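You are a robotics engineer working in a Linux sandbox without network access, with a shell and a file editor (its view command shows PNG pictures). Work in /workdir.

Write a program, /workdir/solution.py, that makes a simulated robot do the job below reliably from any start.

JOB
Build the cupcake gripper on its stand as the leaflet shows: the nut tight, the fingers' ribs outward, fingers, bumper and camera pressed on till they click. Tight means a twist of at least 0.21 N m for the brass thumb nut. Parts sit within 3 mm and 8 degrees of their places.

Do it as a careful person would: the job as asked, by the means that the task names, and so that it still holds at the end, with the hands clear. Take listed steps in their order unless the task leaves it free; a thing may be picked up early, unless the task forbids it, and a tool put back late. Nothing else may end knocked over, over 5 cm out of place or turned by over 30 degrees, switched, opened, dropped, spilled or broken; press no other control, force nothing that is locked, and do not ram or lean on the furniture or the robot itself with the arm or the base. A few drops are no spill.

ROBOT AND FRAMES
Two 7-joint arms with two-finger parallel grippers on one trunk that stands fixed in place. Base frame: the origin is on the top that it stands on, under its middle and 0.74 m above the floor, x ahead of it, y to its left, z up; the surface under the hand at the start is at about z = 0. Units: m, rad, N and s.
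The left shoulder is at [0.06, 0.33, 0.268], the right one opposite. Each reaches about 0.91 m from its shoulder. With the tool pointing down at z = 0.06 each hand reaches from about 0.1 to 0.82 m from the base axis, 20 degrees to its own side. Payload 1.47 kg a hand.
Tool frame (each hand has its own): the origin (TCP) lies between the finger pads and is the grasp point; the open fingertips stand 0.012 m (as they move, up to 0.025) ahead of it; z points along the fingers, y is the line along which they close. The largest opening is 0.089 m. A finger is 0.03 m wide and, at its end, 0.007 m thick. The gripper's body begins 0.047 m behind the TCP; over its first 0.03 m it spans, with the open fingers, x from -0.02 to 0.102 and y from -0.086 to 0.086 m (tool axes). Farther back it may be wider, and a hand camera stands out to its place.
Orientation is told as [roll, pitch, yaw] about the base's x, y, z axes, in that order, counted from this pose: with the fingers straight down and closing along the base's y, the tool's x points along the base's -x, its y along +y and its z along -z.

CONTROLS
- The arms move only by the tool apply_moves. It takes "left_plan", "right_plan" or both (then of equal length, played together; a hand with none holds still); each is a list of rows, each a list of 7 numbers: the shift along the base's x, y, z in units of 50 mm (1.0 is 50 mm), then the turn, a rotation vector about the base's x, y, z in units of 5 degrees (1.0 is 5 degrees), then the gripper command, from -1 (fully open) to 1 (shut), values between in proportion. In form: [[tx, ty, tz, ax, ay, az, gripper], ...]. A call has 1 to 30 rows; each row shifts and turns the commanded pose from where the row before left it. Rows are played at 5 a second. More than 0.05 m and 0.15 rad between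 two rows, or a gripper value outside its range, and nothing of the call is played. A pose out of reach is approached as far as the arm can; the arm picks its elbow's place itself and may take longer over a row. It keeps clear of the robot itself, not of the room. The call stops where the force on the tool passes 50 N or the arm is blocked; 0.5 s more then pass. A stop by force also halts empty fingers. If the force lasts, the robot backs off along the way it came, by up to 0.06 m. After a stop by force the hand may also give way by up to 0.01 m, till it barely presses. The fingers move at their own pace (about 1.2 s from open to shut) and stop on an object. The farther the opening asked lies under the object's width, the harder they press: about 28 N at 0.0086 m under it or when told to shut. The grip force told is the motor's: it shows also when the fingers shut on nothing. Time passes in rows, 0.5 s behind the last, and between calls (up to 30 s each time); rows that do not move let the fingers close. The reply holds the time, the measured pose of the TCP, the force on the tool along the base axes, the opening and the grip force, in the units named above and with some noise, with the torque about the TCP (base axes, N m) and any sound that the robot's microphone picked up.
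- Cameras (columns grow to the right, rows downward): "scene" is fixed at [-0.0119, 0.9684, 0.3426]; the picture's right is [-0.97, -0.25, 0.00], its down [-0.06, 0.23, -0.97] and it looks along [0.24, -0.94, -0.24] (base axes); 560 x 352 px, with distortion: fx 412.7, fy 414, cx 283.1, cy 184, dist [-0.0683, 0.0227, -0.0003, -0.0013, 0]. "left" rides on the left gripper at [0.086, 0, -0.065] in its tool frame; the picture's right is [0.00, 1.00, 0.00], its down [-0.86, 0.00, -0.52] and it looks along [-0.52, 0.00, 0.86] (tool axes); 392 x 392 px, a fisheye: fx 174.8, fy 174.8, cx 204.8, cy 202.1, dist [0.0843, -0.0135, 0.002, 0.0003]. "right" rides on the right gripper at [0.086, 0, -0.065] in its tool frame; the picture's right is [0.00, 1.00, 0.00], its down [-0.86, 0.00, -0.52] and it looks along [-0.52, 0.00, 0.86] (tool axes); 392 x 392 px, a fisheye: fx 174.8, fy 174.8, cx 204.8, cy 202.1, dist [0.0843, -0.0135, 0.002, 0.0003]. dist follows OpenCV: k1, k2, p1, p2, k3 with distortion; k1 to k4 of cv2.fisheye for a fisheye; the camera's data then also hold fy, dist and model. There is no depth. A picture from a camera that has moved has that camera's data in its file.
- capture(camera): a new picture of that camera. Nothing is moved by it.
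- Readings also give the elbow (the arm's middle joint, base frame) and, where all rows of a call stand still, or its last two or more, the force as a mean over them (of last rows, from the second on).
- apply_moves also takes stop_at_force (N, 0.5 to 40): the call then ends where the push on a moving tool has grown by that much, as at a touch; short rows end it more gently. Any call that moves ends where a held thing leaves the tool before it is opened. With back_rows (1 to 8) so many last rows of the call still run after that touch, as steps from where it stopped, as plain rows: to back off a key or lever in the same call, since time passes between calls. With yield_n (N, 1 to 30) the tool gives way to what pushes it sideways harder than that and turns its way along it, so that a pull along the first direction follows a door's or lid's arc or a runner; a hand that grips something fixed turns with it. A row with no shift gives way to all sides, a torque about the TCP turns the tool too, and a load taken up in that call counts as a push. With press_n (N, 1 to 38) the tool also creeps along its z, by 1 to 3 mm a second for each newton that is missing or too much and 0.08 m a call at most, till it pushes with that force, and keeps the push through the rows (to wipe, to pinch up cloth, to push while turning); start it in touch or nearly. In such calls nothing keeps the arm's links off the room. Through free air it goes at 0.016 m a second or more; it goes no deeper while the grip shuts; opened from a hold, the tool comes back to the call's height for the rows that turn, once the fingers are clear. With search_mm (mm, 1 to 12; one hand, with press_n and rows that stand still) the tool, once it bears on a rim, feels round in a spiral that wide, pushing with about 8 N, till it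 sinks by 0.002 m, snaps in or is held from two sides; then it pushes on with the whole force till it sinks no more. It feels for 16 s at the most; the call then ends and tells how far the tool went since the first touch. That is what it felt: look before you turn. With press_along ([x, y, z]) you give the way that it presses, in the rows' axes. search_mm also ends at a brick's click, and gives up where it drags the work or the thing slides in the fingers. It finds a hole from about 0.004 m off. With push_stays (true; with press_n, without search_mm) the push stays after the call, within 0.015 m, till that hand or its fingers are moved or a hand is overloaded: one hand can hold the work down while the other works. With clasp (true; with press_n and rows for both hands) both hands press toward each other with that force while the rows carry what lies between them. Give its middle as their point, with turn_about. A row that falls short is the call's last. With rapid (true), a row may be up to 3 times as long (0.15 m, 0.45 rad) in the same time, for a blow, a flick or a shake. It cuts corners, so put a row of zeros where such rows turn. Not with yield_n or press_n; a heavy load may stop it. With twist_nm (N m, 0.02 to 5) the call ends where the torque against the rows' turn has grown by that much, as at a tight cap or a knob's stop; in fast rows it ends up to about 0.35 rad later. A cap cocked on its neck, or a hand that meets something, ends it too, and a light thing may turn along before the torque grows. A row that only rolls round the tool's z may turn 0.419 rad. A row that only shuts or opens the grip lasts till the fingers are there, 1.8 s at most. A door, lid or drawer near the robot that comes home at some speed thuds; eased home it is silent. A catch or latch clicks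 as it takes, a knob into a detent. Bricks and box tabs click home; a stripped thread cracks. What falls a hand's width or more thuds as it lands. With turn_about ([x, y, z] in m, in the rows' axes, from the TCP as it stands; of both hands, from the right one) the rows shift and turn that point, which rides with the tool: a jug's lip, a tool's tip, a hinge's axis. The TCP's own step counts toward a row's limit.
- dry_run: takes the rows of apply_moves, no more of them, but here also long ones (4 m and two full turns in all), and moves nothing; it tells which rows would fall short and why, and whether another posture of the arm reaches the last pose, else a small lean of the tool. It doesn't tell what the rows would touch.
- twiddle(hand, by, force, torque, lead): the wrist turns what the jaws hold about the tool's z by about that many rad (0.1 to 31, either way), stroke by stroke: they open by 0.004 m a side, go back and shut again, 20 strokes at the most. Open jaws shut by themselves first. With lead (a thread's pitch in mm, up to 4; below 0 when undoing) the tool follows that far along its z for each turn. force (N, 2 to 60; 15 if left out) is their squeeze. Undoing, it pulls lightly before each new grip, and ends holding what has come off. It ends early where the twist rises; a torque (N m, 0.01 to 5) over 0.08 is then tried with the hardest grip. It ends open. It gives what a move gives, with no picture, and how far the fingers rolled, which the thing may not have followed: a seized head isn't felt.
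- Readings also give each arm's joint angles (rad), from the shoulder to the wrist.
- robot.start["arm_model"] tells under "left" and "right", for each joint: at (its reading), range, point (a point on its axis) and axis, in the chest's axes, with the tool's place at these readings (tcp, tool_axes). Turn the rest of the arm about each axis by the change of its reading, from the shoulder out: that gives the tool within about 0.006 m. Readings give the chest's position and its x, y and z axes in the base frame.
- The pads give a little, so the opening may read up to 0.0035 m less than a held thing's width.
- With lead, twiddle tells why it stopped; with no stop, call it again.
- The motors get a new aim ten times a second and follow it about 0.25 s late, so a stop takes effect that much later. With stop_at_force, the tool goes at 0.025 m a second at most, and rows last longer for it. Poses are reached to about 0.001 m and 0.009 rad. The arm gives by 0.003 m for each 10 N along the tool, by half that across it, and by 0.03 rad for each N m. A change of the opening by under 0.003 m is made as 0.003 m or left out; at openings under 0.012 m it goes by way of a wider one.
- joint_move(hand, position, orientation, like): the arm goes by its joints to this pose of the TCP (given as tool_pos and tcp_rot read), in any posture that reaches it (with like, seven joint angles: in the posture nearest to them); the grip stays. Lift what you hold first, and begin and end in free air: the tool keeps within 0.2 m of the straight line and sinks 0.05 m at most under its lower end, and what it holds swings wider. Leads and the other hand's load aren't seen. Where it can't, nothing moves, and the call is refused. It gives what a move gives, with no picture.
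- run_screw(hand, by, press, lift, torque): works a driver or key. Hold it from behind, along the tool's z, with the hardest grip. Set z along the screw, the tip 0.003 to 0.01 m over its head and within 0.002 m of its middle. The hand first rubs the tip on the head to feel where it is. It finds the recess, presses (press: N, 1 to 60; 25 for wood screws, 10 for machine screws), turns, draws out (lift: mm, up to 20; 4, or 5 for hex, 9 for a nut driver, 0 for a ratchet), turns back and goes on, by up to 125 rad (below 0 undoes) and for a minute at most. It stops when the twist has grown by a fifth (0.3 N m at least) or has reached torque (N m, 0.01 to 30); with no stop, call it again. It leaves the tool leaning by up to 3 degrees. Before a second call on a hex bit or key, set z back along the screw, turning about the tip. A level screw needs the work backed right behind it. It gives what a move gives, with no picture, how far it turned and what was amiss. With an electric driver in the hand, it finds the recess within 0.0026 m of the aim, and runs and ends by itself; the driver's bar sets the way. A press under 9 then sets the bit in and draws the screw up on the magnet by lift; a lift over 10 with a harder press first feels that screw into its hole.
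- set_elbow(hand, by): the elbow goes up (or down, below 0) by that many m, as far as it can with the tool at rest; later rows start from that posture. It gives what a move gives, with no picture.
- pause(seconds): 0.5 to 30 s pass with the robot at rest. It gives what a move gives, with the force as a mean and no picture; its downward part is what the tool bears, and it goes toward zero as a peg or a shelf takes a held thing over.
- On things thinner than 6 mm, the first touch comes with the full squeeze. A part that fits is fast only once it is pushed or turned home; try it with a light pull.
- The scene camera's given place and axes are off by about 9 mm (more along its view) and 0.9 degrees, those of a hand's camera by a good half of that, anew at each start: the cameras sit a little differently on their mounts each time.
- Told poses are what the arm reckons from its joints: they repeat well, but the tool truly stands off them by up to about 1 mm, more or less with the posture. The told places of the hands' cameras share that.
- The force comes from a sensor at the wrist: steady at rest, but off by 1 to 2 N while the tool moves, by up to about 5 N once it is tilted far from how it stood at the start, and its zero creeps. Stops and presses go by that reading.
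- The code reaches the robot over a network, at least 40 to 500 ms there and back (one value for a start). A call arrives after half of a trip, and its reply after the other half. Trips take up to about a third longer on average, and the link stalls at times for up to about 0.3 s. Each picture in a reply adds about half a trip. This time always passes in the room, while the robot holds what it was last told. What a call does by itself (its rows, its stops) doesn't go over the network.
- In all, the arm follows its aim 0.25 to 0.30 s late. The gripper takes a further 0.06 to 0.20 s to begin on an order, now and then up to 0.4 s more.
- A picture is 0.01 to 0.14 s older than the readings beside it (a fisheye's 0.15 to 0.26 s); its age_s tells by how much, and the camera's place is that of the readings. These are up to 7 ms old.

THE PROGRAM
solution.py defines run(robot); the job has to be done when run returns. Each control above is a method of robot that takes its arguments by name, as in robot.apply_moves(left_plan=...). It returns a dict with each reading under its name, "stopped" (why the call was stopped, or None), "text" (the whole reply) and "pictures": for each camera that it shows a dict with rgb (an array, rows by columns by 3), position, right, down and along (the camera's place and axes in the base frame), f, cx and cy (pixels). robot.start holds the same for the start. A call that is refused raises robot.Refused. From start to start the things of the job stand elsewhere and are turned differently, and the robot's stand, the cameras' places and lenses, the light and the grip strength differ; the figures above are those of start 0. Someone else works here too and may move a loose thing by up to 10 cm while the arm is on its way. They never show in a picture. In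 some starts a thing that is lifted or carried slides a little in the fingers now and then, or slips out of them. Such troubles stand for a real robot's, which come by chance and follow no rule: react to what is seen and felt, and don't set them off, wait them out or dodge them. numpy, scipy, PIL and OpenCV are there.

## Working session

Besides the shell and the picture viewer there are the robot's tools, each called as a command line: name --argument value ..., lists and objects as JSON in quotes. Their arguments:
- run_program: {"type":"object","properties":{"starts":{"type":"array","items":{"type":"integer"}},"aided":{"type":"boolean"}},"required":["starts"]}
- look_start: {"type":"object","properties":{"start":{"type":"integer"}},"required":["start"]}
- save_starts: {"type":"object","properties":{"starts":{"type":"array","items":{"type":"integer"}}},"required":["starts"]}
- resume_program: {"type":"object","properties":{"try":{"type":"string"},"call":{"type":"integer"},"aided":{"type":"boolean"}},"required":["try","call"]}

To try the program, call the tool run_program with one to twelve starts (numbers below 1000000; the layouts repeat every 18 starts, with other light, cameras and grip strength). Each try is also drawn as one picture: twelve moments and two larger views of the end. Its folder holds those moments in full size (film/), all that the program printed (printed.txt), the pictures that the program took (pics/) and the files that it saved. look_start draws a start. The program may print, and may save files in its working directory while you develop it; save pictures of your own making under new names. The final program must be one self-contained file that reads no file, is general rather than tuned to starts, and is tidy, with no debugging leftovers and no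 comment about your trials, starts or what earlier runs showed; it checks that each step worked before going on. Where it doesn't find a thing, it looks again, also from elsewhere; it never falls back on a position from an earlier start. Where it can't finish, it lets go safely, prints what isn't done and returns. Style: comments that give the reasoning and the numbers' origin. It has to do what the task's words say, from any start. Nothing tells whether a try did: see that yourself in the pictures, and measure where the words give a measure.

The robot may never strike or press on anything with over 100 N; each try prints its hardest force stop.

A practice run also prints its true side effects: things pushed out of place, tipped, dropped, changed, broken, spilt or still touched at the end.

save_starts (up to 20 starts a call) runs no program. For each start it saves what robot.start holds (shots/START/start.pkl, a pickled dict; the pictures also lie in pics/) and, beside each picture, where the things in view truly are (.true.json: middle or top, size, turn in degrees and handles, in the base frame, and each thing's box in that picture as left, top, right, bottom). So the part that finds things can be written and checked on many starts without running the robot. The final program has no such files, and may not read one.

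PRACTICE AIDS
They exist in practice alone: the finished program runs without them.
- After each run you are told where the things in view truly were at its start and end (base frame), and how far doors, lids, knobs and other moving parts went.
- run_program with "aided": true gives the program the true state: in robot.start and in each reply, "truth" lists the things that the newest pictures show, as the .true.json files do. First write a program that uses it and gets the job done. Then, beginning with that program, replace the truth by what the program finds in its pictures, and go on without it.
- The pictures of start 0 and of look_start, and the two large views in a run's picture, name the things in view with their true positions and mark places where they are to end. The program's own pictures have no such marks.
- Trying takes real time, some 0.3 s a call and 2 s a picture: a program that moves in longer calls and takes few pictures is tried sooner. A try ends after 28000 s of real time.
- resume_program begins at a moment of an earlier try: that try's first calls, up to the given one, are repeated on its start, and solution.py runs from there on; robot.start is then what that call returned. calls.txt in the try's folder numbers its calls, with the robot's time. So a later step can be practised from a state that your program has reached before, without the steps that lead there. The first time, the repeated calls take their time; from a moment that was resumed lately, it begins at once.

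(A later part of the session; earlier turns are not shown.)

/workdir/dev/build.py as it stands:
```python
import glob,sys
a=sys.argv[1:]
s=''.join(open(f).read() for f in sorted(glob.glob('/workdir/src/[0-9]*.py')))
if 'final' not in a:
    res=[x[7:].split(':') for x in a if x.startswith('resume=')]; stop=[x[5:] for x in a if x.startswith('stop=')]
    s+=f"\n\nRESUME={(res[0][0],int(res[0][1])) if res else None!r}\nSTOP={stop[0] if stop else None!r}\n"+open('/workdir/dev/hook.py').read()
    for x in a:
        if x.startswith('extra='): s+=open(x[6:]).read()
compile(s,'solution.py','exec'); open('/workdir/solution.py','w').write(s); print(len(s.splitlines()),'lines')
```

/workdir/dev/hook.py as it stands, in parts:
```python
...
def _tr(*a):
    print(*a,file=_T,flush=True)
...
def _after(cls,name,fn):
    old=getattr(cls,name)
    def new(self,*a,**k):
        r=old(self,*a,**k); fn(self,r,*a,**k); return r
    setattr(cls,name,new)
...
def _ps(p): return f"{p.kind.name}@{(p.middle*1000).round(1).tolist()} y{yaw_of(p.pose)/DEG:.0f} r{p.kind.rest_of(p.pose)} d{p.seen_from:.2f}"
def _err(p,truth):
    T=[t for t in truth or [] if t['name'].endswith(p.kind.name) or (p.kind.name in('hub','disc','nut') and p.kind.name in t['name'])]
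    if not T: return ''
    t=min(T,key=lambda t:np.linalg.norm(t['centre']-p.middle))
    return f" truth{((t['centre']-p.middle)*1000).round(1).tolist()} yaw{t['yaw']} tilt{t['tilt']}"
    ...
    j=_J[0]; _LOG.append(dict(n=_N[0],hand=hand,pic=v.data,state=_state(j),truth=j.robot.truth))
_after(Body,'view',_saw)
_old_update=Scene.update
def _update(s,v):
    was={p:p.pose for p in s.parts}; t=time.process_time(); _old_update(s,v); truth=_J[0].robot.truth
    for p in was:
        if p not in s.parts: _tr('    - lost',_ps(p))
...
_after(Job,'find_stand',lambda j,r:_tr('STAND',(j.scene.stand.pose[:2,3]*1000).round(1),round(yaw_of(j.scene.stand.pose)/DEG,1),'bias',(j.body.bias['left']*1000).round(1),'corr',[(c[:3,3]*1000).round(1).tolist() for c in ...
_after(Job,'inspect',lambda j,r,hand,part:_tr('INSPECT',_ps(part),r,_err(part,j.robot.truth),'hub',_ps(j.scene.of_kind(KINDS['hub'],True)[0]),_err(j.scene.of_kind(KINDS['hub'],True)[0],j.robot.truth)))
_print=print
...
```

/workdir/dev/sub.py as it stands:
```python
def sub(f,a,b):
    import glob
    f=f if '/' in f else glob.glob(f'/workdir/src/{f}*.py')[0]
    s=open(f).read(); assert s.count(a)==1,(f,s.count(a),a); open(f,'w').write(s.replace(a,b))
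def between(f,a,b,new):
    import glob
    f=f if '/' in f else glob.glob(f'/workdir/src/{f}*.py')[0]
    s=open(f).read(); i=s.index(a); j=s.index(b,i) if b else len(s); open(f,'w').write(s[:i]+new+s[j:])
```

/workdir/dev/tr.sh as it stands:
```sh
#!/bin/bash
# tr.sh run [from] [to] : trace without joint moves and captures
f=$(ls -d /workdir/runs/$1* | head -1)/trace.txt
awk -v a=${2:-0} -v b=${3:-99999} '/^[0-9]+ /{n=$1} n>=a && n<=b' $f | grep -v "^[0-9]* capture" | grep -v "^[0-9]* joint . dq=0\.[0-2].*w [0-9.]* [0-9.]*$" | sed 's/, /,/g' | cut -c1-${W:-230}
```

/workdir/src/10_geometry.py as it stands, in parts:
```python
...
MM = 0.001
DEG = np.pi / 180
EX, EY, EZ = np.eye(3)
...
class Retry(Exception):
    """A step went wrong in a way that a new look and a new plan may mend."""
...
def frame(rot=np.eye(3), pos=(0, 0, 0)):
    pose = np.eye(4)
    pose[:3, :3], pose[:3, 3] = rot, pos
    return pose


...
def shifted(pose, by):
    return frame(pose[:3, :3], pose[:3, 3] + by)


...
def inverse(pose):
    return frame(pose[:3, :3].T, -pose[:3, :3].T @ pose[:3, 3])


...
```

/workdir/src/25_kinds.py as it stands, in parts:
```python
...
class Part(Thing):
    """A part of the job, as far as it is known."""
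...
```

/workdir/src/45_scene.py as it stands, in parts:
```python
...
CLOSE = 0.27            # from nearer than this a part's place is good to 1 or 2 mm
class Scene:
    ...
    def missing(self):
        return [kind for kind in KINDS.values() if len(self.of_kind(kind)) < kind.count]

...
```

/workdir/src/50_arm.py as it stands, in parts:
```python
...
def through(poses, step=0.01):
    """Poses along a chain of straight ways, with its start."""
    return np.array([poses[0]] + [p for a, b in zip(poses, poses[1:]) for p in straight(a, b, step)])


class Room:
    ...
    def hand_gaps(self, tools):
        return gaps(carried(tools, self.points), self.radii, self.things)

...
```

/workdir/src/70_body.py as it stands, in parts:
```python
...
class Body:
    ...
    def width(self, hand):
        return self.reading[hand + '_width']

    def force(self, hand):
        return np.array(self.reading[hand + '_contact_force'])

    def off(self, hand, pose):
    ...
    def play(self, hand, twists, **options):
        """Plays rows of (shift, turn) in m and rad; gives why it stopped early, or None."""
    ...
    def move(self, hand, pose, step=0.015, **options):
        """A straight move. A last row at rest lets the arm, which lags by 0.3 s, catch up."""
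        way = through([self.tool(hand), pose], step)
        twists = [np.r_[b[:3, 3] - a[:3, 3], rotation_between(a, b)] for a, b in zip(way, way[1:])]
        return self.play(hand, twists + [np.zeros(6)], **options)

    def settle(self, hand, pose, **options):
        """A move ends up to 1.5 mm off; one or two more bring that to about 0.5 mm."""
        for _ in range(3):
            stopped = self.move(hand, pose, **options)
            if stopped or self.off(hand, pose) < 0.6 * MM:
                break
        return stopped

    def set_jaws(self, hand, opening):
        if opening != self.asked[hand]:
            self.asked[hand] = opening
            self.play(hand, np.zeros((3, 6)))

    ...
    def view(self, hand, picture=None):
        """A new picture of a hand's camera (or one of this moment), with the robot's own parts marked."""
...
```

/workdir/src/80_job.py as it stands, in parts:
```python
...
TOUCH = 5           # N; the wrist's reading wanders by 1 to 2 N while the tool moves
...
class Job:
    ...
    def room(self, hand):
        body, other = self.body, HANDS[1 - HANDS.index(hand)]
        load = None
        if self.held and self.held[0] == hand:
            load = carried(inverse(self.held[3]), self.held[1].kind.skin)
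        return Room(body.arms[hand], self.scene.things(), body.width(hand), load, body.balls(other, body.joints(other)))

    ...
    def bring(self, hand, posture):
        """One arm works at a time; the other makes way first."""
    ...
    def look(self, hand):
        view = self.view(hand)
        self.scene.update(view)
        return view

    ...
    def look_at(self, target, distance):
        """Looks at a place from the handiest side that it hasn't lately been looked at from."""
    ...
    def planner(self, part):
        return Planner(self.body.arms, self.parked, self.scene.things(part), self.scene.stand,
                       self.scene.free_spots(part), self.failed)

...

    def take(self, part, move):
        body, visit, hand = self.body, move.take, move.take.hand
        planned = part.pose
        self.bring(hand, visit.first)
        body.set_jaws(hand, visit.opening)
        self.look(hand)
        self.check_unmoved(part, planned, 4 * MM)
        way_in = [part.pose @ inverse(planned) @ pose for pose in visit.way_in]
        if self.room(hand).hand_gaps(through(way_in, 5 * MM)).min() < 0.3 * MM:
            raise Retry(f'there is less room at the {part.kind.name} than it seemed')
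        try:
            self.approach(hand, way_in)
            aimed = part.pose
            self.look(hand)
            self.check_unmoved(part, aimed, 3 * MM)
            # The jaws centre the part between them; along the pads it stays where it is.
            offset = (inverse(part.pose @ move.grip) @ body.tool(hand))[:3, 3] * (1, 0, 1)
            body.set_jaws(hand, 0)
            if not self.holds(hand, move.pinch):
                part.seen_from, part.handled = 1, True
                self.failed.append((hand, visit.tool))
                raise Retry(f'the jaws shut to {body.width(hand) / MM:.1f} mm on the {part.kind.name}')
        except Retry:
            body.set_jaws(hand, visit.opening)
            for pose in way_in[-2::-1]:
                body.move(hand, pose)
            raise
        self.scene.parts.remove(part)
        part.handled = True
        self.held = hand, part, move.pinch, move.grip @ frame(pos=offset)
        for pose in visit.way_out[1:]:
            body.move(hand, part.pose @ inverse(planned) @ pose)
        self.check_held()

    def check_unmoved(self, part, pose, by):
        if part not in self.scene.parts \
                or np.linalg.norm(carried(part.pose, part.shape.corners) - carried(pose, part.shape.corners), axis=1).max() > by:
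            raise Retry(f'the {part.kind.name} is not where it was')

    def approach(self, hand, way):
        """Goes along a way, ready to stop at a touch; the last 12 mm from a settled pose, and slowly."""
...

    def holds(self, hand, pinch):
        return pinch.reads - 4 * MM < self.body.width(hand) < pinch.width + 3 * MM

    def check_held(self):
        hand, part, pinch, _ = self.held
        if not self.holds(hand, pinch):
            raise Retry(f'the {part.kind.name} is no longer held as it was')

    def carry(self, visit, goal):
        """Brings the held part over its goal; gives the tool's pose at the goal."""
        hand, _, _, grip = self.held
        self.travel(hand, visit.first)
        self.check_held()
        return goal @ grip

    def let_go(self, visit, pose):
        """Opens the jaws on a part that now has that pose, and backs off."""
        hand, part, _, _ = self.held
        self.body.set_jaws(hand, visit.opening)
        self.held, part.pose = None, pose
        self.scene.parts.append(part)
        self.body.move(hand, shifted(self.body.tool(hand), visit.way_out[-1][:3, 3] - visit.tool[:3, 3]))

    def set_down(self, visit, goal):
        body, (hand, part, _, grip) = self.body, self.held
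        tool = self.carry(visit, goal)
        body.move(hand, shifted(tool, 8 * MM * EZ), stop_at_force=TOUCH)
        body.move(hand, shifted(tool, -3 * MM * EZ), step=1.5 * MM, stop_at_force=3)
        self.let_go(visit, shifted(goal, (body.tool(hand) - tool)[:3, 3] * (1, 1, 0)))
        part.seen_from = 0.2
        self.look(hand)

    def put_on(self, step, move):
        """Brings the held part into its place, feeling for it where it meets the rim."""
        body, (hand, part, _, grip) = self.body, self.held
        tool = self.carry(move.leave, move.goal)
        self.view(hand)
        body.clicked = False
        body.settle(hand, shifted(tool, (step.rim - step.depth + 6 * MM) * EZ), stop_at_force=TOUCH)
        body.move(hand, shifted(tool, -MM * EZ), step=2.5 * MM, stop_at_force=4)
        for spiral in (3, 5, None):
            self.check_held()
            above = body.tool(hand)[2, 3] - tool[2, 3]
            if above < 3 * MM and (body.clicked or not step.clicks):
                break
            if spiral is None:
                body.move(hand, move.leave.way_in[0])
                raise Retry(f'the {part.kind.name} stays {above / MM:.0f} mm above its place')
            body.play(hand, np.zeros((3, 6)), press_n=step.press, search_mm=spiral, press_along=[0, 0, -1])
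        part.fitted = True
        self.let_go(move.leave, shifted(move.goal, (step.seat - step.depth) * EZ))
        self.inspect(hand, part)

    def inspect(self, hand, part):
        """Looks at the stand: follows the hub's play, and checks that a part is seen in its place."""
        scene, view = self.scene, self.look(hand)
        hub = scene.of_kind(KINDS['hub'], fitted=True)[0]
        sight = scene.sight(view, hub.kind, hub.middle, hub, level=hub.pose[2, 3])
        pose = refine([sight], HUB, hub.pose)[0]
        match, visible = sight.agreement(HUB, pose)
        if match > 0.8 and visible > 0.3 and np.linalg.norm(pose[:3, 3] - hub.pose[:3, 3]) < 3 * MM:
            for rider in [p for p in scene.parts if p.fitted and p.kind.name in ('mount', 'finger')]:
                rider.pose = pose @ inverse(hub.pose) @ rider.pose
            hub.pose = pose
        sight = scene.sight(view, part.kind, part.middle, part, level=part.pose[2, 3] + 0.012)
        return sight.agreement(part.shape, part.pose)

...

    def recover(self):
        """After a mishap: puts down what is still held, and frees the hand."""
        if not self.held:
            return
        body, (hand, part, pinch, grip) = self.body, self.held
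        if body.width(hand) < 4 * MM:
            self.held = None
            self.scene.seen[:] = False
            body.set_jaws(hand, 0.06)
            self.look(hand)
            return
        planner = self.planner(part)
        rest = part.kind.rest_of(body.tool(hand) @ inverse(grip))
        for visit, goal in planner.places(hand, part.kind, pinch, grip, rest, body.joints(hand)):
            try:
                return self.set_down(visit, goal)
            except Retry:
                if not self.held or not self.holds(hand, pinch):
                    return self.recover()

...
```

```bash
cd /workdir && W=200 dev/tr.sh 014 60 150 | grep -v "^    [~]" | cut -c1-200 | head -70; cat runs/014*/printed.txt | head -30; ls runs/014*/
```

```text
    + new hub@[395.7,221.5,7.5] y-9 r0 d0.41  truth[-1.7,-0.5,0.5] yaw82.0 tilt0
CHOSE hub@[394.9,220.5,7.5] y-8 r0 d0.19 right pinch1 lean0 open89 cost0.0/0.3 final=True goal[340.0,70.1,66.0] cpu16
69 apply r n=3 d=[0.0,0.0,0.0] g=-1.0 p [394.9,221.0,80.8] r [-0.1,-0.1,-143.5] F [-0.1,0.6,-0.4] Tz 0.0 w 88.7 0.2
71 apply r stop_a=5 n=5 d=[-0.1,0.3,-48.8] g=-1.0 p [395.0,221.0,31.6] r [0.1,0.2,-143.0] F [0.1,0.7,-0.3] Tz -0.01 w 88.7 0.0
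72 apply r stop_a=5 n=5 d=[-0.2,0.3,-11.6] g=-1.0 p [394.6,221.6,19.7] r [0.2,0.1,-143.5] F [0.2,0.8,-0.3] Tz 0.0 w 88.7 0.0
74 apply r n=3 d=[0.0,0.0,0.0] g=1.0 p [394.5,222.1,20.2] r [0.1,0.1,-143.5] F [0.0,1.1,-0.5] Tz 0.01 w 77.5 26.9
75 apply r n=5 d=[0.3,-0.8,59.8] g=1.0 p [394.6,221.6,80.5] r [-0.1,-0.1,-143.0] F [0.3,0.7,-1.3] Tz 0.0 w 77.5 27.2
79 apply r stop_a=5 n=4 d=[-0.2,-0.3,-34.8] g=1.0 p [339.7,70.3,147.6] r [-0.1,0.0,-134.9] F [-0.1,0.5,-1.7] Tz 0.01 w 77.5 26.7
80 apply r stop_a=5 n=2 d=[0.2,0.6,0.1] g=1.0 p [339.7,71.3,147.5] r [0.3,-0.2,-135.4] F [-0.2,0.5,-1.5] Tz 0.01 w 77.5 26.6
81 apply r stop_a=4 n=27 d=[0.2,-0.4,-62.8] g=1.0 p [340.4,70.2,98.5] r [-0.1,0.0,-134.9] F [0.3,-0.3,-1.5] Tz 0.0 w 77.5 26.4 stopped in row 23 (right hand): FORCE
82 apply r press_=8 search=3 press_=[0,0,-1] n=3 d=[0.0,0.0,0.0] g=1.0 p [339.8,70.4,86.4] r [0.1,0.0,-135.0] F [-4.4,-14.5,10.8] Tz 0.03 w 77.5 26.3 the right tool went since the first touch: [-0.000
83 apply r n=3 d=[0.0,0.0,0.0] g=-1.0 p [339.5,70.3,86.4] r [0.1,0.0,-135.0] F [0.3,0.5,-0.4] Tz 0.0 w 88.7 0.0
84 apply r n=8 d=[0.0,0.0,96.0] g=-1.0 p [339.9,75.0,179.5] r [0.1,0.0,-135.0] F [0.3,0.8,-0.4] Tz 0.0 w 88.7 0.0
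INSPECT hub@[340.0,70.1,73.5] y-0 r0 d0.19 (np.float32(0.0),np.float32(0.0))  truth[-0.0,0.9,0.5] yaw90.0 tilt0 hub hub@[340.0,70.1,73.5] y-0 r0 d0.19  truth[-0.0,0.9,0.5] yaw90.0 tilt0
STATE 85 mount
CHOSE mount@[453.7,87.8,19.0] y90 r0 d0.24 left pinch0 lean10 open44 cost0.7/0.4 final=False goal[401.4,242.4,0.0] cpu18
91 apply l n=3 d=[0.0,0.0,0.0] g=0.02 p [454.6,107.1,94.9] r [0.1,10.1,89.9] F [0.1,-0.5,0.1] Tz -0.01 w 43.5 0.0
93 apply l stop_a=5 n=5 d=[-1.0,-9.3,-48.1] g=0.02 p [453.4,98.1,46.1] r [-0.3,9.9,89.3] F [0.3,-0.5,0.2] Tz -0.02 w 43.5 0.1
94 apply l stop_a=5 n=2 d=[0.2,-0.3,0.7] g=0.02 p [453.5,97.6,47.0] r [0.2,10.0,90.0] F [0.2,-0.3,0.1] Tz -0.03 w 43.5 0.0
95 apply l stop_a=5 n=6 d=[0.1,-1.9,-12.0] g=0.02 p [453.8,96.0,34.6] r [0.2,10.0,89.9] F [0.3,-0.5,0.3] Tz -0.01 w 43.5 0.0
97 apply l n=3 d=[0.0,0.0,0.0] g=1.0 p [453.9,95.4,34.8] r [0.2,10.0,89.9] F [0.4,-0.3,0.7] Tz 0.0 w 24.0 28.2
98 apply l n=6 d=[-0.5,0.3,60.2] g=1.0 p [453.0,96.0,95.0] r [0.0,10.1,89.9] F [0.3,-0.5,0.1] Tz -0.01 w 24.0 27.3
101 apply l stop_a=5 n=4 d=[0.4,-0.0,-42.3] g=1.0 p [405.3,247.2,42.3] r [-0.1,9.8,59.7] F [0.4,-0.5,0.1] Tz -0.02 w 24.0 28.2
102 apply l stop_a=3 n=9 d=[-0.3,0.4,-10.7] g=1.0 p [405.4,247.0,34.8] r [-0.1,9.9,59.7] F [0.3,-0.5,0.9] Tz -0.02 w 24.0 28.1 stopped in row 8 (left hand): FORCE
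103 apply l n=3 d=[0.0,0.0,0.0] g=0.11 p [405.4,247.0,34.8] r [-0.1,9.9,60.2] F [0.4,-0.6,0.4] Tz -0.02 w 40.0 0.1
104 apply l n=5 d=[5.2,9.0,59.1] g=0.11 p [410.5,256.6,93.6] r [-0.1,9.9,60.2] F [0.5,-0.6,0.3] Tz -0.02 w 40.0 0.0
STATE 105 mount
CHOSE mount@[400.6,239.2,19.0] y60 r0 d0.15 right pinch0 lean0 open44 cost0.0/0.5 final=True goal[340.2,114.1,68.0] cpu21
112 apply r n=3 d=[0.0,0.0,0.0] g=0.02 p [402.0,242.9,101.8] r [-0.2,0.0,-120.3] F [0.1,0.9,-0.1] Tz 0.01 w 43.5 0.1
114 apply r stop_a=5 n=5 d=[-0.1,-0.6,-48.9] g=0.02 p [402.1,241.6,52.9] r [-0.2,0.0,-120.3] F [0.1,0.6,0.0] Tz 0.0 w 43.5 0.1
115 apply r stop_a=5 n=2 d=[-0.2,0.7,0.0] g=0.02 p [401.7,242.4,52.6] r [0.6,0.0,-120.3] F [0.2,0.7,0.1] Tz 0.0 w 43.5 0.1
116 apply r stop_a=5 n=2 d=[0.2,-0.1,0.3] g=0.02 p [401.7,242.4,52.6] r [-0.2,0.0,-120.3] F [0.1,0.7,-0.2] Tz -0.01 w 43.5 0.1
117 apply r stop_a=5 n=5 d=[0.2,-0.1,-11.7] g=0.02 p [401.9,242.5,41.2] r [-0.2,0.0,-120.3] F [0.3,0.7,-0.3] Tz 0.0 w 43.5 0.0
119 apply r n=3 d=[0.0,0.0,0.0] g=1.0 p [401.9,242.6,41.4] r [-0.2,0.1,-120.3] F [0.1,0.7,-0.3] Tz 0.01 w 24.0 28.0
120 apply r n=5 d=[-0.0,-0.3,59.5] g=1.0 p [402.2,241.6,100.6] r [0.2,-0.2,-120.3] F [0.0,0.8,-0.6] Tz -0.01 w 24.0 28.3
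123 apply r stop_a=5 n=4 d=[0.2,0.6,-33.7] g=1.0 p [340.6,115.3,128.7] r [0.2,0.1,-90.3] F [0.0,0.6,-0.3] Tz 0.02 w 24.0 28.2
124 apply r stop_a=5 n=2 d=[-0.6,-0.3,-0.5] g=1.0 p [339.7,114.9,128.8] r [0.2,0.1,-89.8] F [0.1,0.6,-0.4] Tz 0.01 w 24.0 28.3
125 apply r stop_a=5 n=2 d=[0.3,0.1,-0.6] g=1.0 p [339.9,114.9,127.8] r [-0.2,-0.1,-90.4] F [0.2,0.8,-0.4] Tz 0.01 w 24.0 27.7
126 apply r stop_a=4 n=9 d=[0.1,0.1,-19.6] g=1.0 p [340.4,115.2,109.6] r [-0.3,-0.1,-90.3] F [0.1,0.4,2.5] Tz 0.01 w 24.0 28.2
127 apply r n=3 d=[0.0,0.0,0.0] g=0.11 p [340.2,115.6,108.5] r [-0.1,0.0,-90.2] F [0.2,0.7,-0.2] Tz 0.0 w 40.0 0.0
128 apply r n=5 d=[0.0,0.0,60.0] g=0.11 p [340.0,115.8,168.5] r [-0.1,0.0,-90.2] F [0.2,0.8,-0.1] Tz 0.0 w 40.0 0.2
INSPECT mount@[340.2,111.3,87.0] y90 r0 d0.15 (np.float32(0.0),np.float32(0.0))  truth[-0.2,1.7,-0.0] yaw90.0 tilt0 hub hub@[340.0,70.1,73.5] y-0 r0 d0.19  truth[-0.0,0.9,0.5] yaw90.0 tilt0
STATE 129 mount
132 apply r n=3 d=[0.0,0.0,0.0] g=-0.35 p [195.6,84.4,152.3] r [-0.1,0.0,-90.2] F [0.3,0.7,0.0] Tz 0.0 w 60.0 0.1
CHOSE mount@[195.8,139.5,19.0] y55 r0 d0.27 right pinch0 lean0 open44 cost0.0/0.5 final=True goal[384.0,69.9,68.0] cpu23
137 apply r n=3 d=[0.0,0.0,0.0] g=0.02 p [196.9,142.6,100.5] r [0.1,0.2,-124.9] F [0.1,0.8,0.1] Tz 0.0 w 44.0 0.1
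139 apply r stop_a=5 n=5 d=[0.3,-0.1,-47.6] g=0.02 p [197.3,142.3,52.5] r [-0.2,-0.2,-124.9] F [0.0,0.7,0.0] Tz 0.01 w 44.0 0.0
140 apply r stop_a=5 n=5 d=[-0.1,0.2,-11.6] g=0.02 p [198.0,142.8,41.5] r [0.1,0.1,-124.9] F [0.2,0.6,-0.3] Tz 0.0 w 44.0 0.2
141 apply r stop_a=5 n=2 d=[-0.8,-0.3,-0.6] g=0.02 p [197.0,142.6,40.3] r [0.1,0.1,-124.8] F [0.2,0.6,-0.1] Tz 0.0 w 44.0 0.0
142 apply r stop_a=5 n=2 d=[0.2,-0.1,0.6] g=0.02 p [197.1,142.6,41.6] r [-0.2,-0.2,-124.8] F [0.4,0.6,-0.2] Tz 0.01 w 44.0 0.0
144 apply r n=3 d=[0.0,0.0,0.0] g=1.0 p [197.1,142.4,41.5] r [-0.2,-0.2,-124.8] F [0.4,0.7,-0.2] Tz 0.01 w 24.0 27.9
145 apply r n=5 d=[0.1,0.1,59.4] g=1.0 p [196.7,142.0,101.2] r [-0.3,-0.1,-125.3] F [0.4,0.6,-0.1] Tz -0.01 w 24.0 28.0
149 apply r stop_a=5 n=4 d=[-0.4,-0.0,-33.0] g=1.0 p [383.3,70.4,128.6] r [-0.1,0.2,179.9] F [0.3,0.5,-0.3] Tz 0.0 w 24.0 28.2
150 apply r stop_a=5 n=2 d=[0.6,0.3,0.0] g=1.0 p [384.1,70.7,128.5] r [-0.1,0.3,179.9] F [0.1,0.5,-0.1] Tz 0.0 w 24.0 28.0
[49] Trying again: the hub is no longer held as it was.
[253] Trying again: the jaws shut to 52.0 mm on the disc.
[272] Trying again: the jaws shut to 51.5 mm on the disc.
[312] Trying again: the jaws shut to 51.5 mm on the disc.
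[409] Trying again: the finger is not where it was.
[411] Trying again: the finger is not where it was.
[419] Trying again: the finger is not where it was.
[428] Trying again: the finger is not where it was.
[430] Trying again: the finger is not where it was.
[438] Trying again: the finger is not where it was.
[440] Trying again: the finger is not where it was.
[448] Trying again: the finger is not where it was.
[450] Trying again: the finger is not where it was.
[459] Trying again: the finger is not where it was.
[467] Trying again: the finger is not where it was.
[469] Trying again: the finger is not where it was.
[477] Trying again: the finger is not where it was.
[487] Trying again: the finger is not where it was.
[487] Not finished: the finger would not go into its place.
[490] calls 490 pics 105 cpu 69
calls.txt
dev.pkl
film
film.png
pics
printed.txt
solution.py
trace.txt
```

```bash
cd /workdir && W=300 dev/tr.sh 014 30 68 | grep -v "^    [~+]" | cut -c1-300 | head -30; grep -n "lost\|by [0-9][0-9]" runs/014*/trace.txt | cut -c1-140 | head -20
```

```text
31 joint r dq=0.41 q=[0.6,0.0,-0.2,1.9,0.3,1.4,2.5] p [435.5,-129.6,257.1] r [23.1,2.3,49.8] F [0.0,0.7,0.0] Tz 0.04 w 88.7 0.1
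STAND [340.   70.1] -135.2 bias [ 0.2 -0.7  0. ] corr [[4.2,3.7,10.8],[-0.8,-3.4,-11.2]] leaflet [0.51  0.083] board [0.248 0.304]
STATE 34 hub
CHOSE hub@[392.8,220.9,7.5] y-8 r0 d0.25 right pinch1 lean0 open89 cost0.0/0.3 final=True goal[340.0,70.1,66.0] cpu11
43 apply r stop_a=5 n=5 d=[-0.4,-0.2,-48.3] g=-1.0 p [392.6,221.0,31.5] r [-0.2,0.1,-143.1] F [0.0,0.4,0.0] Tz 0.01 w 88.7 0.1
44 apply r stop_a=5 n=2 d=[0.1,0.7,0.5] g=-1.0 p [392.2,222.3,31.9] r [-0.2,0.2,-143.1] F [0.0,0.2,0.1] Tz 0.0 w 88.7 0.0
45 apply r stop_a=5 n=2 d=[0.5,-0.6,0.1] g=-1.0 p [392.6,221.4,31.7] r [0.3,0.0,-143.1] F [-0.3,0.5,0.1] Tz 0.0 w 88.7 0.0
46 apply r stop_a=5 n=5 d=[0.1,0.3,-11.7] g=-1.0 p [392.7,221.8,20.2] r [0.3,0.0,-143.1] F [0.0,0.4,0.0] Tz 0.01 w 88.7 0.1
48 apply r n=3 d=[0.0,0.0,0.0] g=1.0 p [392.3,221.7,20.3] r [0.1,-0.3,-143.1] F [0.1,0.4,-0.1] Tz -0.01 w 77.5 27.0
49 apply r n=5 d=[0.4,-0.0,59.7] g=1.0 p [393.8,222.1,80.0] r [-0.2,0.1,-143.1] F [0.6,0.4,-0.2] Tz 0.01 w 65.5 0.8 stopped in row 5 (right hand): the held thing left the tool
PRINT Trying again: the hub is no longer held as it was.
51 apply r n=3 d=[0.0,0.0,0.0] g=-0.35 p [400.3,240.9,70.6] r [0.0,0.1,-135.0] F [0.0,0.3,-0.1] Tz 0.0 w 59.5 0.1
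STATE 52 hub
CHOSE hub@[394.9,220.5,7.5] y-8 r0 d0.19 right pinch1 lean0 open89 cost0.0/0.3 final=True goal[340.0,70.1,66.0] cpu16
47:    ~ mount@[117.7, 470.1, 19.0] y-56 r0 d0.54 by 11.8  truth[0.3, -5.1, 0.0] yaw-123.0 tilt0
48:    ~ mount@[116.3, 467.5, 19.0] y-108 r0 d0.50 by 24.6  truth[1.7, -2.5, -0.0] yaw-123.0 tilt0
49:    ~ mount@[116.6, 467.4, 19.0] y-61 r0 d0.57 by 20.6  truth[1.4, -2.4, 0.0] yaw-123.0 tilt0
50:    ~ mount@[116.9, 465.6, 19.0] y-38 r0 d0.59 by 11.6  truth[1.1, -0.6, 0.0] yaw-123.0 tilt0
51:    ~ hub@[392.6, 221.9, 7.5] y82 r0 d0.32 by 93.0  truth[0.4, 0.1, 0.5] yaw82.0 tilt0
61:    ~ hub@[392.8, 220.9, 7.5] y-8 r0 d0.25 by 92.8  truth[0.2, 1.1, 0.5] yaw82.0 tilt0
62:    ~ mount@[115.1, 466.5, 19.0] y-123 r0 d0.44 by 36.0  truth[2.9, -1.5, 0.0] yaw-123.0 tilt0
101:    ~ finger@[128.3, 34.3, 11.2] y103 r3 d0.62 by 48.7  truth[0.7, 6.7, -0.2] yaw-88.0 tilt92
174:    ~ finger@[129.7, 41.3, 11.2] y-89 r2 d0.36 by 47.1  truth[-0.7, -0.3, -0.2] yaw-88.0 tilt92
459:    ~ finger@[328.2, -51.4, 11.2] y15 r3 d0.43 by 35.3  truth[1.8, 0.4, -0.2] yaw-160.0 tilt92
476:    ~ finger@[331.7, -50.4, 11.2] y-161 r2 d0.39 by 36.0  truth[-1.7, -0.6, -0.2] yaw-160.0 tilt92
517:    ~ camera@[430.9, -14.1, 12.0] y65 r1 d0.17 by 51.4  truth[-1.9, -4.9, -0.0] yaw-115.0 tilt90
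```

```bash
cd /workdir && cat > tmp/ed1.py <<'EOF'
exec(open('dev/sub.py').read())
between('80','    def take(self, part, move):','    def check_unmoved','''    def take(self, part, move):
        body, visit, hand = self.body, move.take, move.take.hand
        planned = part.pose
        self.bring(hand, visit.first)
        body.set_jaws(hand, visit.opening)
        part.seen_from = max(part.seen_from, CLOSE)     # the look just before the grip always counts
        self.look(hand)
        self.check_unmoved(part, planned, 4 * MM)
        way_in, way_out = ([part.pose @ inverse(planned) @ pose for pose in way] for way in (visit.way_in, visit.way_out))
        if self.room(hand).hand_gaps(through(way_in, 5 * MM)).min() < 0.3 * MM:
            raise Retry(f'there is less room at the {part.kind.name} than it seemed')
        try:
            self.approach(hand, way_in)
            # The jaws centre the part between them; along the pads it stays where it is.
            offset = (inverse(part.pose @ move.grip) @ body.tool(hand))[:3, 3] * (1, 0, 1)
            body.set_jaws(hand, 0)
            if not self.holds(hand, move.pinch):
                self.failed.append((hand, visit.tool))
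                raise Retry(f'the jaws shut to {body.width(hand) / MM:.1f} mm on the {part.kind.name}')
        except Retry:
            part.seen_from, part.handled = 1, True
            body.set_jaws(hand, visit.opening)
            for pose in way_in[-2::-1]:
                body.move(hand, pose)
            raise
        self.scene.parts.remove(part)
        part.handled = True
        self.held = hand, part, move.pinch, move.grip @ frame(pos=offset)
        for pose in way_out[1:]:
            body.move(hand, pose)
            self.check_held()

''')
between('80','    def holds(self','    def check_held','''    def holds(self, hand, pinch):
        """The pads give, so the opening reads up to 5 mm less than the part's width."""
        return self.body.squeeze(hand) > 8 and pinch.reads - 6 * MM < self.body.width(hand) < pinch.width + 3 * MM

''')
sub('70','''    def force(self, hand):
        return np.array(self.reading[hand + '_contact_force'])
''','''    def squeeze(self, hand):
        return self.reading[hand + '_grasp_force']
''')
between('80','    def put_on(self','    def inspect','''    def put_on(self, step, move):
        """Brings the held part into its place, feeling for it where it meets the rim."""
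        body, (hand, part, _, grip) = self.body, self.held
        tool = self.carry(move.leave, move.goal)
        self.view(hand)
        body.clicked = False
        body.settle(hand, shifted(tool, (step.rim - step.depth + 6 * MM) * EZ), stop_at_force=TOUCH)
        body.move(hand, shifted(tool, -MM * EZ), step=2.5 * MM, stop_at_force=4)
        # A light push gets it past a chamfer; if that won't do, the hand feels round for the hole.
        for push in (dict(press_n=8), dict(press_n=step.press, search_mm=3), dict(press_n=step.press, search_mm=5)):
            if self.is_home(step, tool):
                break
            body.play(hand, np.zeros((3, 6)), press_along=[0, 0, -1], **push)
        if not self.is_home(step, tool):
            body.move(hand, move.leave.way_in[0])
            raise Retry(f'the {part.kind.name} did not go home')
        part.fitted = True
        self.let_go(move.leave, shifted(move.goal, (step.seat - step.depth) * EZ))
        self.inspect(hand, part)

    def is_home(self, step, tool):
        self.check_held()
        above = self.body.tool(self.held[0])[2, 3] - tool[2, 3]
        return above < 5 * MM and (self.body.clicked or not step.clicks)

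''')
between('80','    def recover(self):','        planner = self.planner(part)','''    def recover(self):
        """After a mishap: puts down what is still held, and frees the hand."""
        if not self.held:
            return
        body, (hand, part, pinch, grip) = self.body, self.held
        if body.width(hand) < 4 * MM or body.squeeze(hand) < 8:
            self.held = None
            self.scene.seen[:] = False
            below = body.tool(hand)[:3, 3] * (1, 1, 0)
            body.move(hand, shifted(body.tool(hand), 0.06 * EZ), stop_at_force=TOUCH)
            body.set_jaws(hand, 0.06)
            self.look(hand)
            if self.scene.missing():
                self.look_at(below, 0.3)
            return
''')
sub('dev/hook.py',"_after(Body,'view',_saw)","""_after(Body,'view',_saw)
def _held_err(j,v,hand):
    if j.held:
        h,p,_,g=j.held; q=Part(p.kind,j.body.tool(h)@inverse(g),0); _tr('    HELD',_ps(q),'tilt%.0f'%(np.arccos(q.pose[2,2].clip(-1,1))/DEG),_err(q,j.robot.truth))
_after(Job,'view',_held_err)""")
sub('80','''        tool = self.carry(visit, goal)
        body.move(hand, shifted(tool, 8''','''        tool = self.carry(visit, goal)
        self.view(hand)
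        body.move(hand, shifted(tool, 8''')
sub('dev/hook.py',"_tr('INSPECT',_ps(part),r,","_tr('INSPECT',_ps(part),np.round(np.array(r,float),2),")
EOF
python3 tmp/ed1.py && python3 dev/build.py
```

```text
2001 lines
```

run_program --starts '[0,1,2,3]' --aided true

```text
start 0: the program ran to its end; ended at 1650 s after 773 calls; force stops 0; side effects: none; picture: runs/015_start0/film.png
truly, at the start (base frame, m): orange cross hub middle [0.393, 0.222, 0.008], turned 82.0 degrees; white finger mount middle [0.118, 0.465, 0.019], turned -123.0 degrees; white finger mount middle [0.351, 0.345, 0.019], turned 111.0 degrees; white finger mount middle [0.454, 0.088, 0.019], turned 90.0 degrees; white finger mount middle [0.196, 0.14, 0.019], turned 57.0 degrees; red clamp disc middle [0.116, -0.035, 0.005], turned -21.0 degrees; brass thumb nut middle [0.506, -0.17, 0.008], turned 98.0 degrees; green palm bumper middle [0.423, -0.167, 0.009], turned 175.0 degrees; black camera middle [0.429, -0.019, 0.012], turned -115.0 degrees; blue finger middle [0.129, 0.041, 0.011], turned -88.0 degrees; blue finger middle [0.351, -0.359, 0.011], turned 60.0 degrees; blue finger middle [0.33, -0.051, 0.011], turned -160.0 degrees; blue finger middle [0.216, -0.102, 0.011], turned 107.0 degrees; cupcake gripper leaflet middle [0.608, 0.083, 0.133], turned -90.0 degrees; parts board middle [0.25, 0.305, 0.008], turned -90.0 degrees
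truly, at the end (base frame, m): orange cross hub middle [0.34, 0.07, 0.074], turned 87.0 degrees; white finger mount middle [0.299, 0.072, 0.087], turned 178.0 degrees; white finger mount middle [0.338, 0.029, 0.087], turned -92.0 degrees; white finger mount middle [0.342, 0.111, 0.087], turned 88.0 degrees; white finger mount middle [0.381, 0.069, 0.087], turned -3.0 degrees; red clamp disc middle [0.34, 0.071, 0.091], turned -36.0 degrees; brass thumb nut middle [0.34, 0.07, 0.104], turned 112.0 degrees; green palm bumper middle [0.34, 0.07, 0.123], turned -146.0 degrees; black camera middle [0.284, 0.014, 0.062], turned 46.0 degrees; blue finger middle [0.382, 0.068, 0.136], turned -2.0 degrees; blue finger middle [0.341, 0.112, 0.136], turned 88.0 degrees; blue finger middle [0.338, 0.028, 0.136], turned -92.0 degrees; blue finger middle [0.298, 0.072, 0.136], turned 179.0 degrees
[288] Trying again: the bumper did not go home.
[379] Trying again: the finger did not go home.
[407] Trying again: the finger did not go home.
[558] Trying again: the right arm stopped on its way: it found no way there; nothing moved.
[635] Trying again: the left arm has no free way.
[649] Trying again: the left arm has no free way.
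[667] Trying again: the left arm has no free way.
[681] Trying again: the left arm has no free way.
[697] Trying again: the left arm has no free way.
[711] Trying again: the left arm has no free way.
[729] Trying again: the left arm has no free way.
[743] Trying again: the left arm has no free way.
[769] The gripper is built.
[773] calls 773 pics 126 cpu 101

start 1: the program ran to its end; ended at 481 s after 322 calls; force stops 0; side effects: grip mount1 on the floor; picture: runs/015_start1/film.png
truly, at the start (base frame, m): orange cross hub middle [0.39, 0.084, 0.008], turned 6.0 degrees; white finger mount middle [0.297, 0.208, 0.02], turned 164.0 degrees; white finger mount middle [0.111, 0.196, 0.019], turned -23.0 degrees; white finger mount middle [0.138, 0.065, 0.019], turned -90.0 degrees; white finger mount middle [0.34, -0.189, 0.019], turned 126.0 degrees; red clamp disc middle [0.183, -0.14, 0.005], turned 10.0 degrees; brass thumb nut middle [0.278, -0.353, 0.008], turned -50.0 degrees; green palm bumper middle [0.363, -0.363, 0.009], turned 161.0 degrees; black camera middle [0.479, -0.053, 0.012], turned 155.0 degrees; blue finger middle [0.221, -0.002, 0.011], turned 57.0 degrees; blue finger middle [0.331, -0.255, 0.011], turned 74.0 degrees; blue finger middle [0.209, -0.489, 0.011], turned -79.0 degrees; blue finger middle [0.429, -0.388, 0.011], turned 157.0 degrees; cupcake gripper leaflet middle [0.603, -0.077, 0.133], turned -91.0 degrees; parts board middle [0.25, 0.155, 0.008], turned -90.0 degrees
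truly, at the end (base frame, m): orange cross hub middle [0.34, -0.08, 0.074], turned 0.0 degrees; white finger mount middle [0.381, -0.08, 0.087], turned 1.0 degrees; white finger mount middle [0.34, -0.121, 0.087], turned -90.0 degrees; white finger mount middle [0.339, -0.039, 0.087], turned 90.0 degrees; red clamp disc middle [0.183, -0.14, 0.005], turned 10.0 degrees; brass thumb nut middle [0.278, -0.353, 0.008], turned -50.0 degrees; green palm bumper middle [0.363, -0.363, 0.009], turned 161.0 degrees; black camera middle [0.479, -0.053, 0.012], turned 155.0 degrees; blue finger middle [0.221, -0.002, 0.011], turned 57.0 degrees; blue finger middle [0.331, -0.255, 0.011], turned 74.0 degrees; blue finger middle [0.209, -0.489, 0.011], turned -79.0 degrees; blue finger middle [0.429, -0.388, 0.011], turned 157.0 degrees
[137] Trying again: the left arm stopped on its way: it found no way there; nothing moved.
[142] Trying again: the right arm stopped on its way: it found no way there; nothing moved.
[157] Trying again: the left arm stopped on its way: it found no way there; nothing moved.
[277] Trying again: the mount is not where it was.
[283] Trying again: the mount is not where it was.
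[285] Trying again: the mount is not where it was.
[289] Trying again: the mount is not where it was.
[293] Trying again: the mount is not where it was.
[295] Trying again: the mount is not where it was.
[297] Trying again: the mount is not where it was.
[299] Trying again: the mount is not where it was.
[320] Trying again: the mount is not where it was.
[320] Trying again: no untried grip is left for the mount.
[320] Not finished: no mount was found that a hand can take.
[322] calls 322 pics 47 cpu 261

start 2: the program ran to its end; ended at 1150 s after 508 calls; force stops 0; side effects: none; picture: runs/015_start2/film.png
truly, at the start (base frame, m): orange cross hub middle [0.431, 0.274, 0.008], turned 175.0 degrees; white finger mount middle [0.167, 0.207, 0.019], turned 114.0 degrees; white finger mount middle [0.143, 0.018, 0.019], turned 32.0 degrees; white finger mount middle [0.361, -0.123, 0.019], turned -173.0 degrees; white finger mount middle [0.396, 0.146, 0.019], turned 39.0 degrees; red clamp disc middle [0.273, -0.138, 0.005], turned 85.0 degrees; brass thumb nut middle [0.418, -0.353, 0.008], turned 144.0 degrees; green palm bumper middle [0.371, -0.174, 0.009], turned -104.0 degrees; black camera middle [0.396, -0.47, 0.012], turned -48.0 degrees; blue finger middle [0.186, -0.277, 0.011], turned 52.0 degrees; blue finger middle [0.365, -0.257, 0.011], turned -151.0 degrees; blue finger middle [0.458, -0.02, 0.011], turned -20.0 degrees; blue finger middle [0.125, -0.159, 0.011], turned 117.0 degrees; cupcake gripper leaflet middle [0.607, -0.035, 0.133], turned -91.0 degrees; parts board middle [0.25, 0.205, 0.008], turned -90.0 degrees
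truly, at the end (base frame, m): orange cross hub middle [0.34, -0.03, 0.074], turned 92.0 degrees; white finger mount middle [0.299, -0.032, 0.087], turned -180.0 degrees; white finger mount middle [0.338, 0.011, 0.087], turned 91.0 degrees; white finger mount middle [0.341, -0.072, 0.087], turned -88.0 degrees; white finger mount middle [0.382, -0.029, 0.087], turned 2.0 degrees; red clamp disc middle [0.341, -0.03, 0.091], turned 129.0 degrees; brass thumb nut middle [0.34, -0.03, 0.104], turned 151.0 degrees; green palm bumper middle [0.34, -0.03, 0.123], turned -94.0 degrees; black camera middle [0.396, -0.47, 0.012], turned -48.0 degrees; blue finger middle [0.186, -0.277, 0.011], turned 52.0 degrees; blue finger middle [0.365, -0.257, 0.011], turned -151.0 degrees; blue finger middle [0.38, 0.139, 0.011], turned -30.0 degrees; blue finger middle [0.125, -0.159, 0.011], turned 117.0 degrees
[147] Trying again: the right arm stopped on its way: it found no way there; nothing moved.
[261] Trying again: the jaws shut to 0.0 mm on the bumper.
[504] Not finished: the finger would not go into its place.
[508] calls 508 pics 92 cpu 52

start 3: the program ran to its end; ended at 1131 s after 553 calls; force stops 0; side effects: none; picture: runs/015_start3/film.png
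truly, at the start (base frame, m): orange cross hub middle [0.407, 0.241, 0.008], turned 105.0 degrees; white finger mount middle [0.266, 0.167, 0.019], turned 22.0 degrees; white finger mount middle [0.41, 0.389, 0.019], turned -117.0 degrees; white finger mount middle [0.104, 0.133, 0.019], turned -178.0 degrees; white finger mount middle [0.18, 0.076, 0.019], turned -159.0 degrees; red clamp disc middle [0.248, -0.075, 0.005], turned 20.0 degrees; brass thumb nut middle [0.424, -0.03, 0.008], turned 177.0 degrees; green palm bumper middle [0.123, -0.016, 0.009], turned 80.0 degrees; black camera middle [0.224, 0.014, 0.012], turned -171.0 degrees; blue finger middle [0.212, -0.158, 0.011], turned 64.0 degrees; blue finger middle [0.436, -0.142, 0.011], turned -111.0 degrees; blue finger middle [0.458, 0.069, 0.011], turned -42.0 degrees; blue finger middle [0.34, -0.079, 0.011], turned -179.0 degrees; cupcake gripper leaflet middle [0.609, 0.07, 0.133], turned -90.0 degrees; parts board middle [0.25, 0.305, 0.008], turned -90.0 degrees
truly, at the end (base frame, m): orange cross hub middle [0.34, 0.07, 0.074], turned 89.0 degrees; white finger mount middle [0.381, 0.07, 0.087], turned 0.0 degrees; white finger mount middle [0.339, 0.029, 0.087], turned -89.0 degrees; white finger mount middle [0.34, 0.112, 0.087], turned 90.0 degrees; white finger mount middle [0.298, 0.071, 0.087], turned 179.0 degrees; red clamp disc middle [0.34, 0.07, 0.091], turned 33.0 degrees; brass thumb nut middle [0.34, 0.07, 0.104], turned 152.0 degrees; green palm bumper middle [0.34, 0.07, 0.123], turned 65.0 degrees; black camera middle [0.284, 0.014, 0.062], turned -168.0 degrees; blue finger middle [0.298, 0.071, 0.136], turned -179.0 degrees; blue finger middle [0.34, 0.113, 0.136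], turned 91.0 degrees; blue finger middle [0.339, 0.028, 0.136], turned -89.0 degrees; blue finger middle [0.381, 0.07, 0.136], turned 1.0 degrees; cupcake gripper leaflet middle [0.609, 0.07, 0.133], turned -90.0 degrees; parts board middle [0.25, 0.305, 0.008], turned -90.0 degrees
[114] Trying again: the mount is not where it was.
[155] Trying again: the nut is not where it was.
[158] Trying again: the nut is not where it was.
[332] Trying again: the finger is not where it was.
[437] Trying again: the left arm stopped on its way: it found no way there; nothing moved.
[458] Trying again: the right arm stopped on its way: stopped (right hand): the held thing left the tool; the commanded pose is now the measured one.
[469] Trying again: the camera is not where it was.
[492] Trying again: the camera is not where it was.
[553] The gripper is built.
[553] The hand stays where it is: the left arm has no free way.
[553] calls 553 pics 95 cpu 61
```

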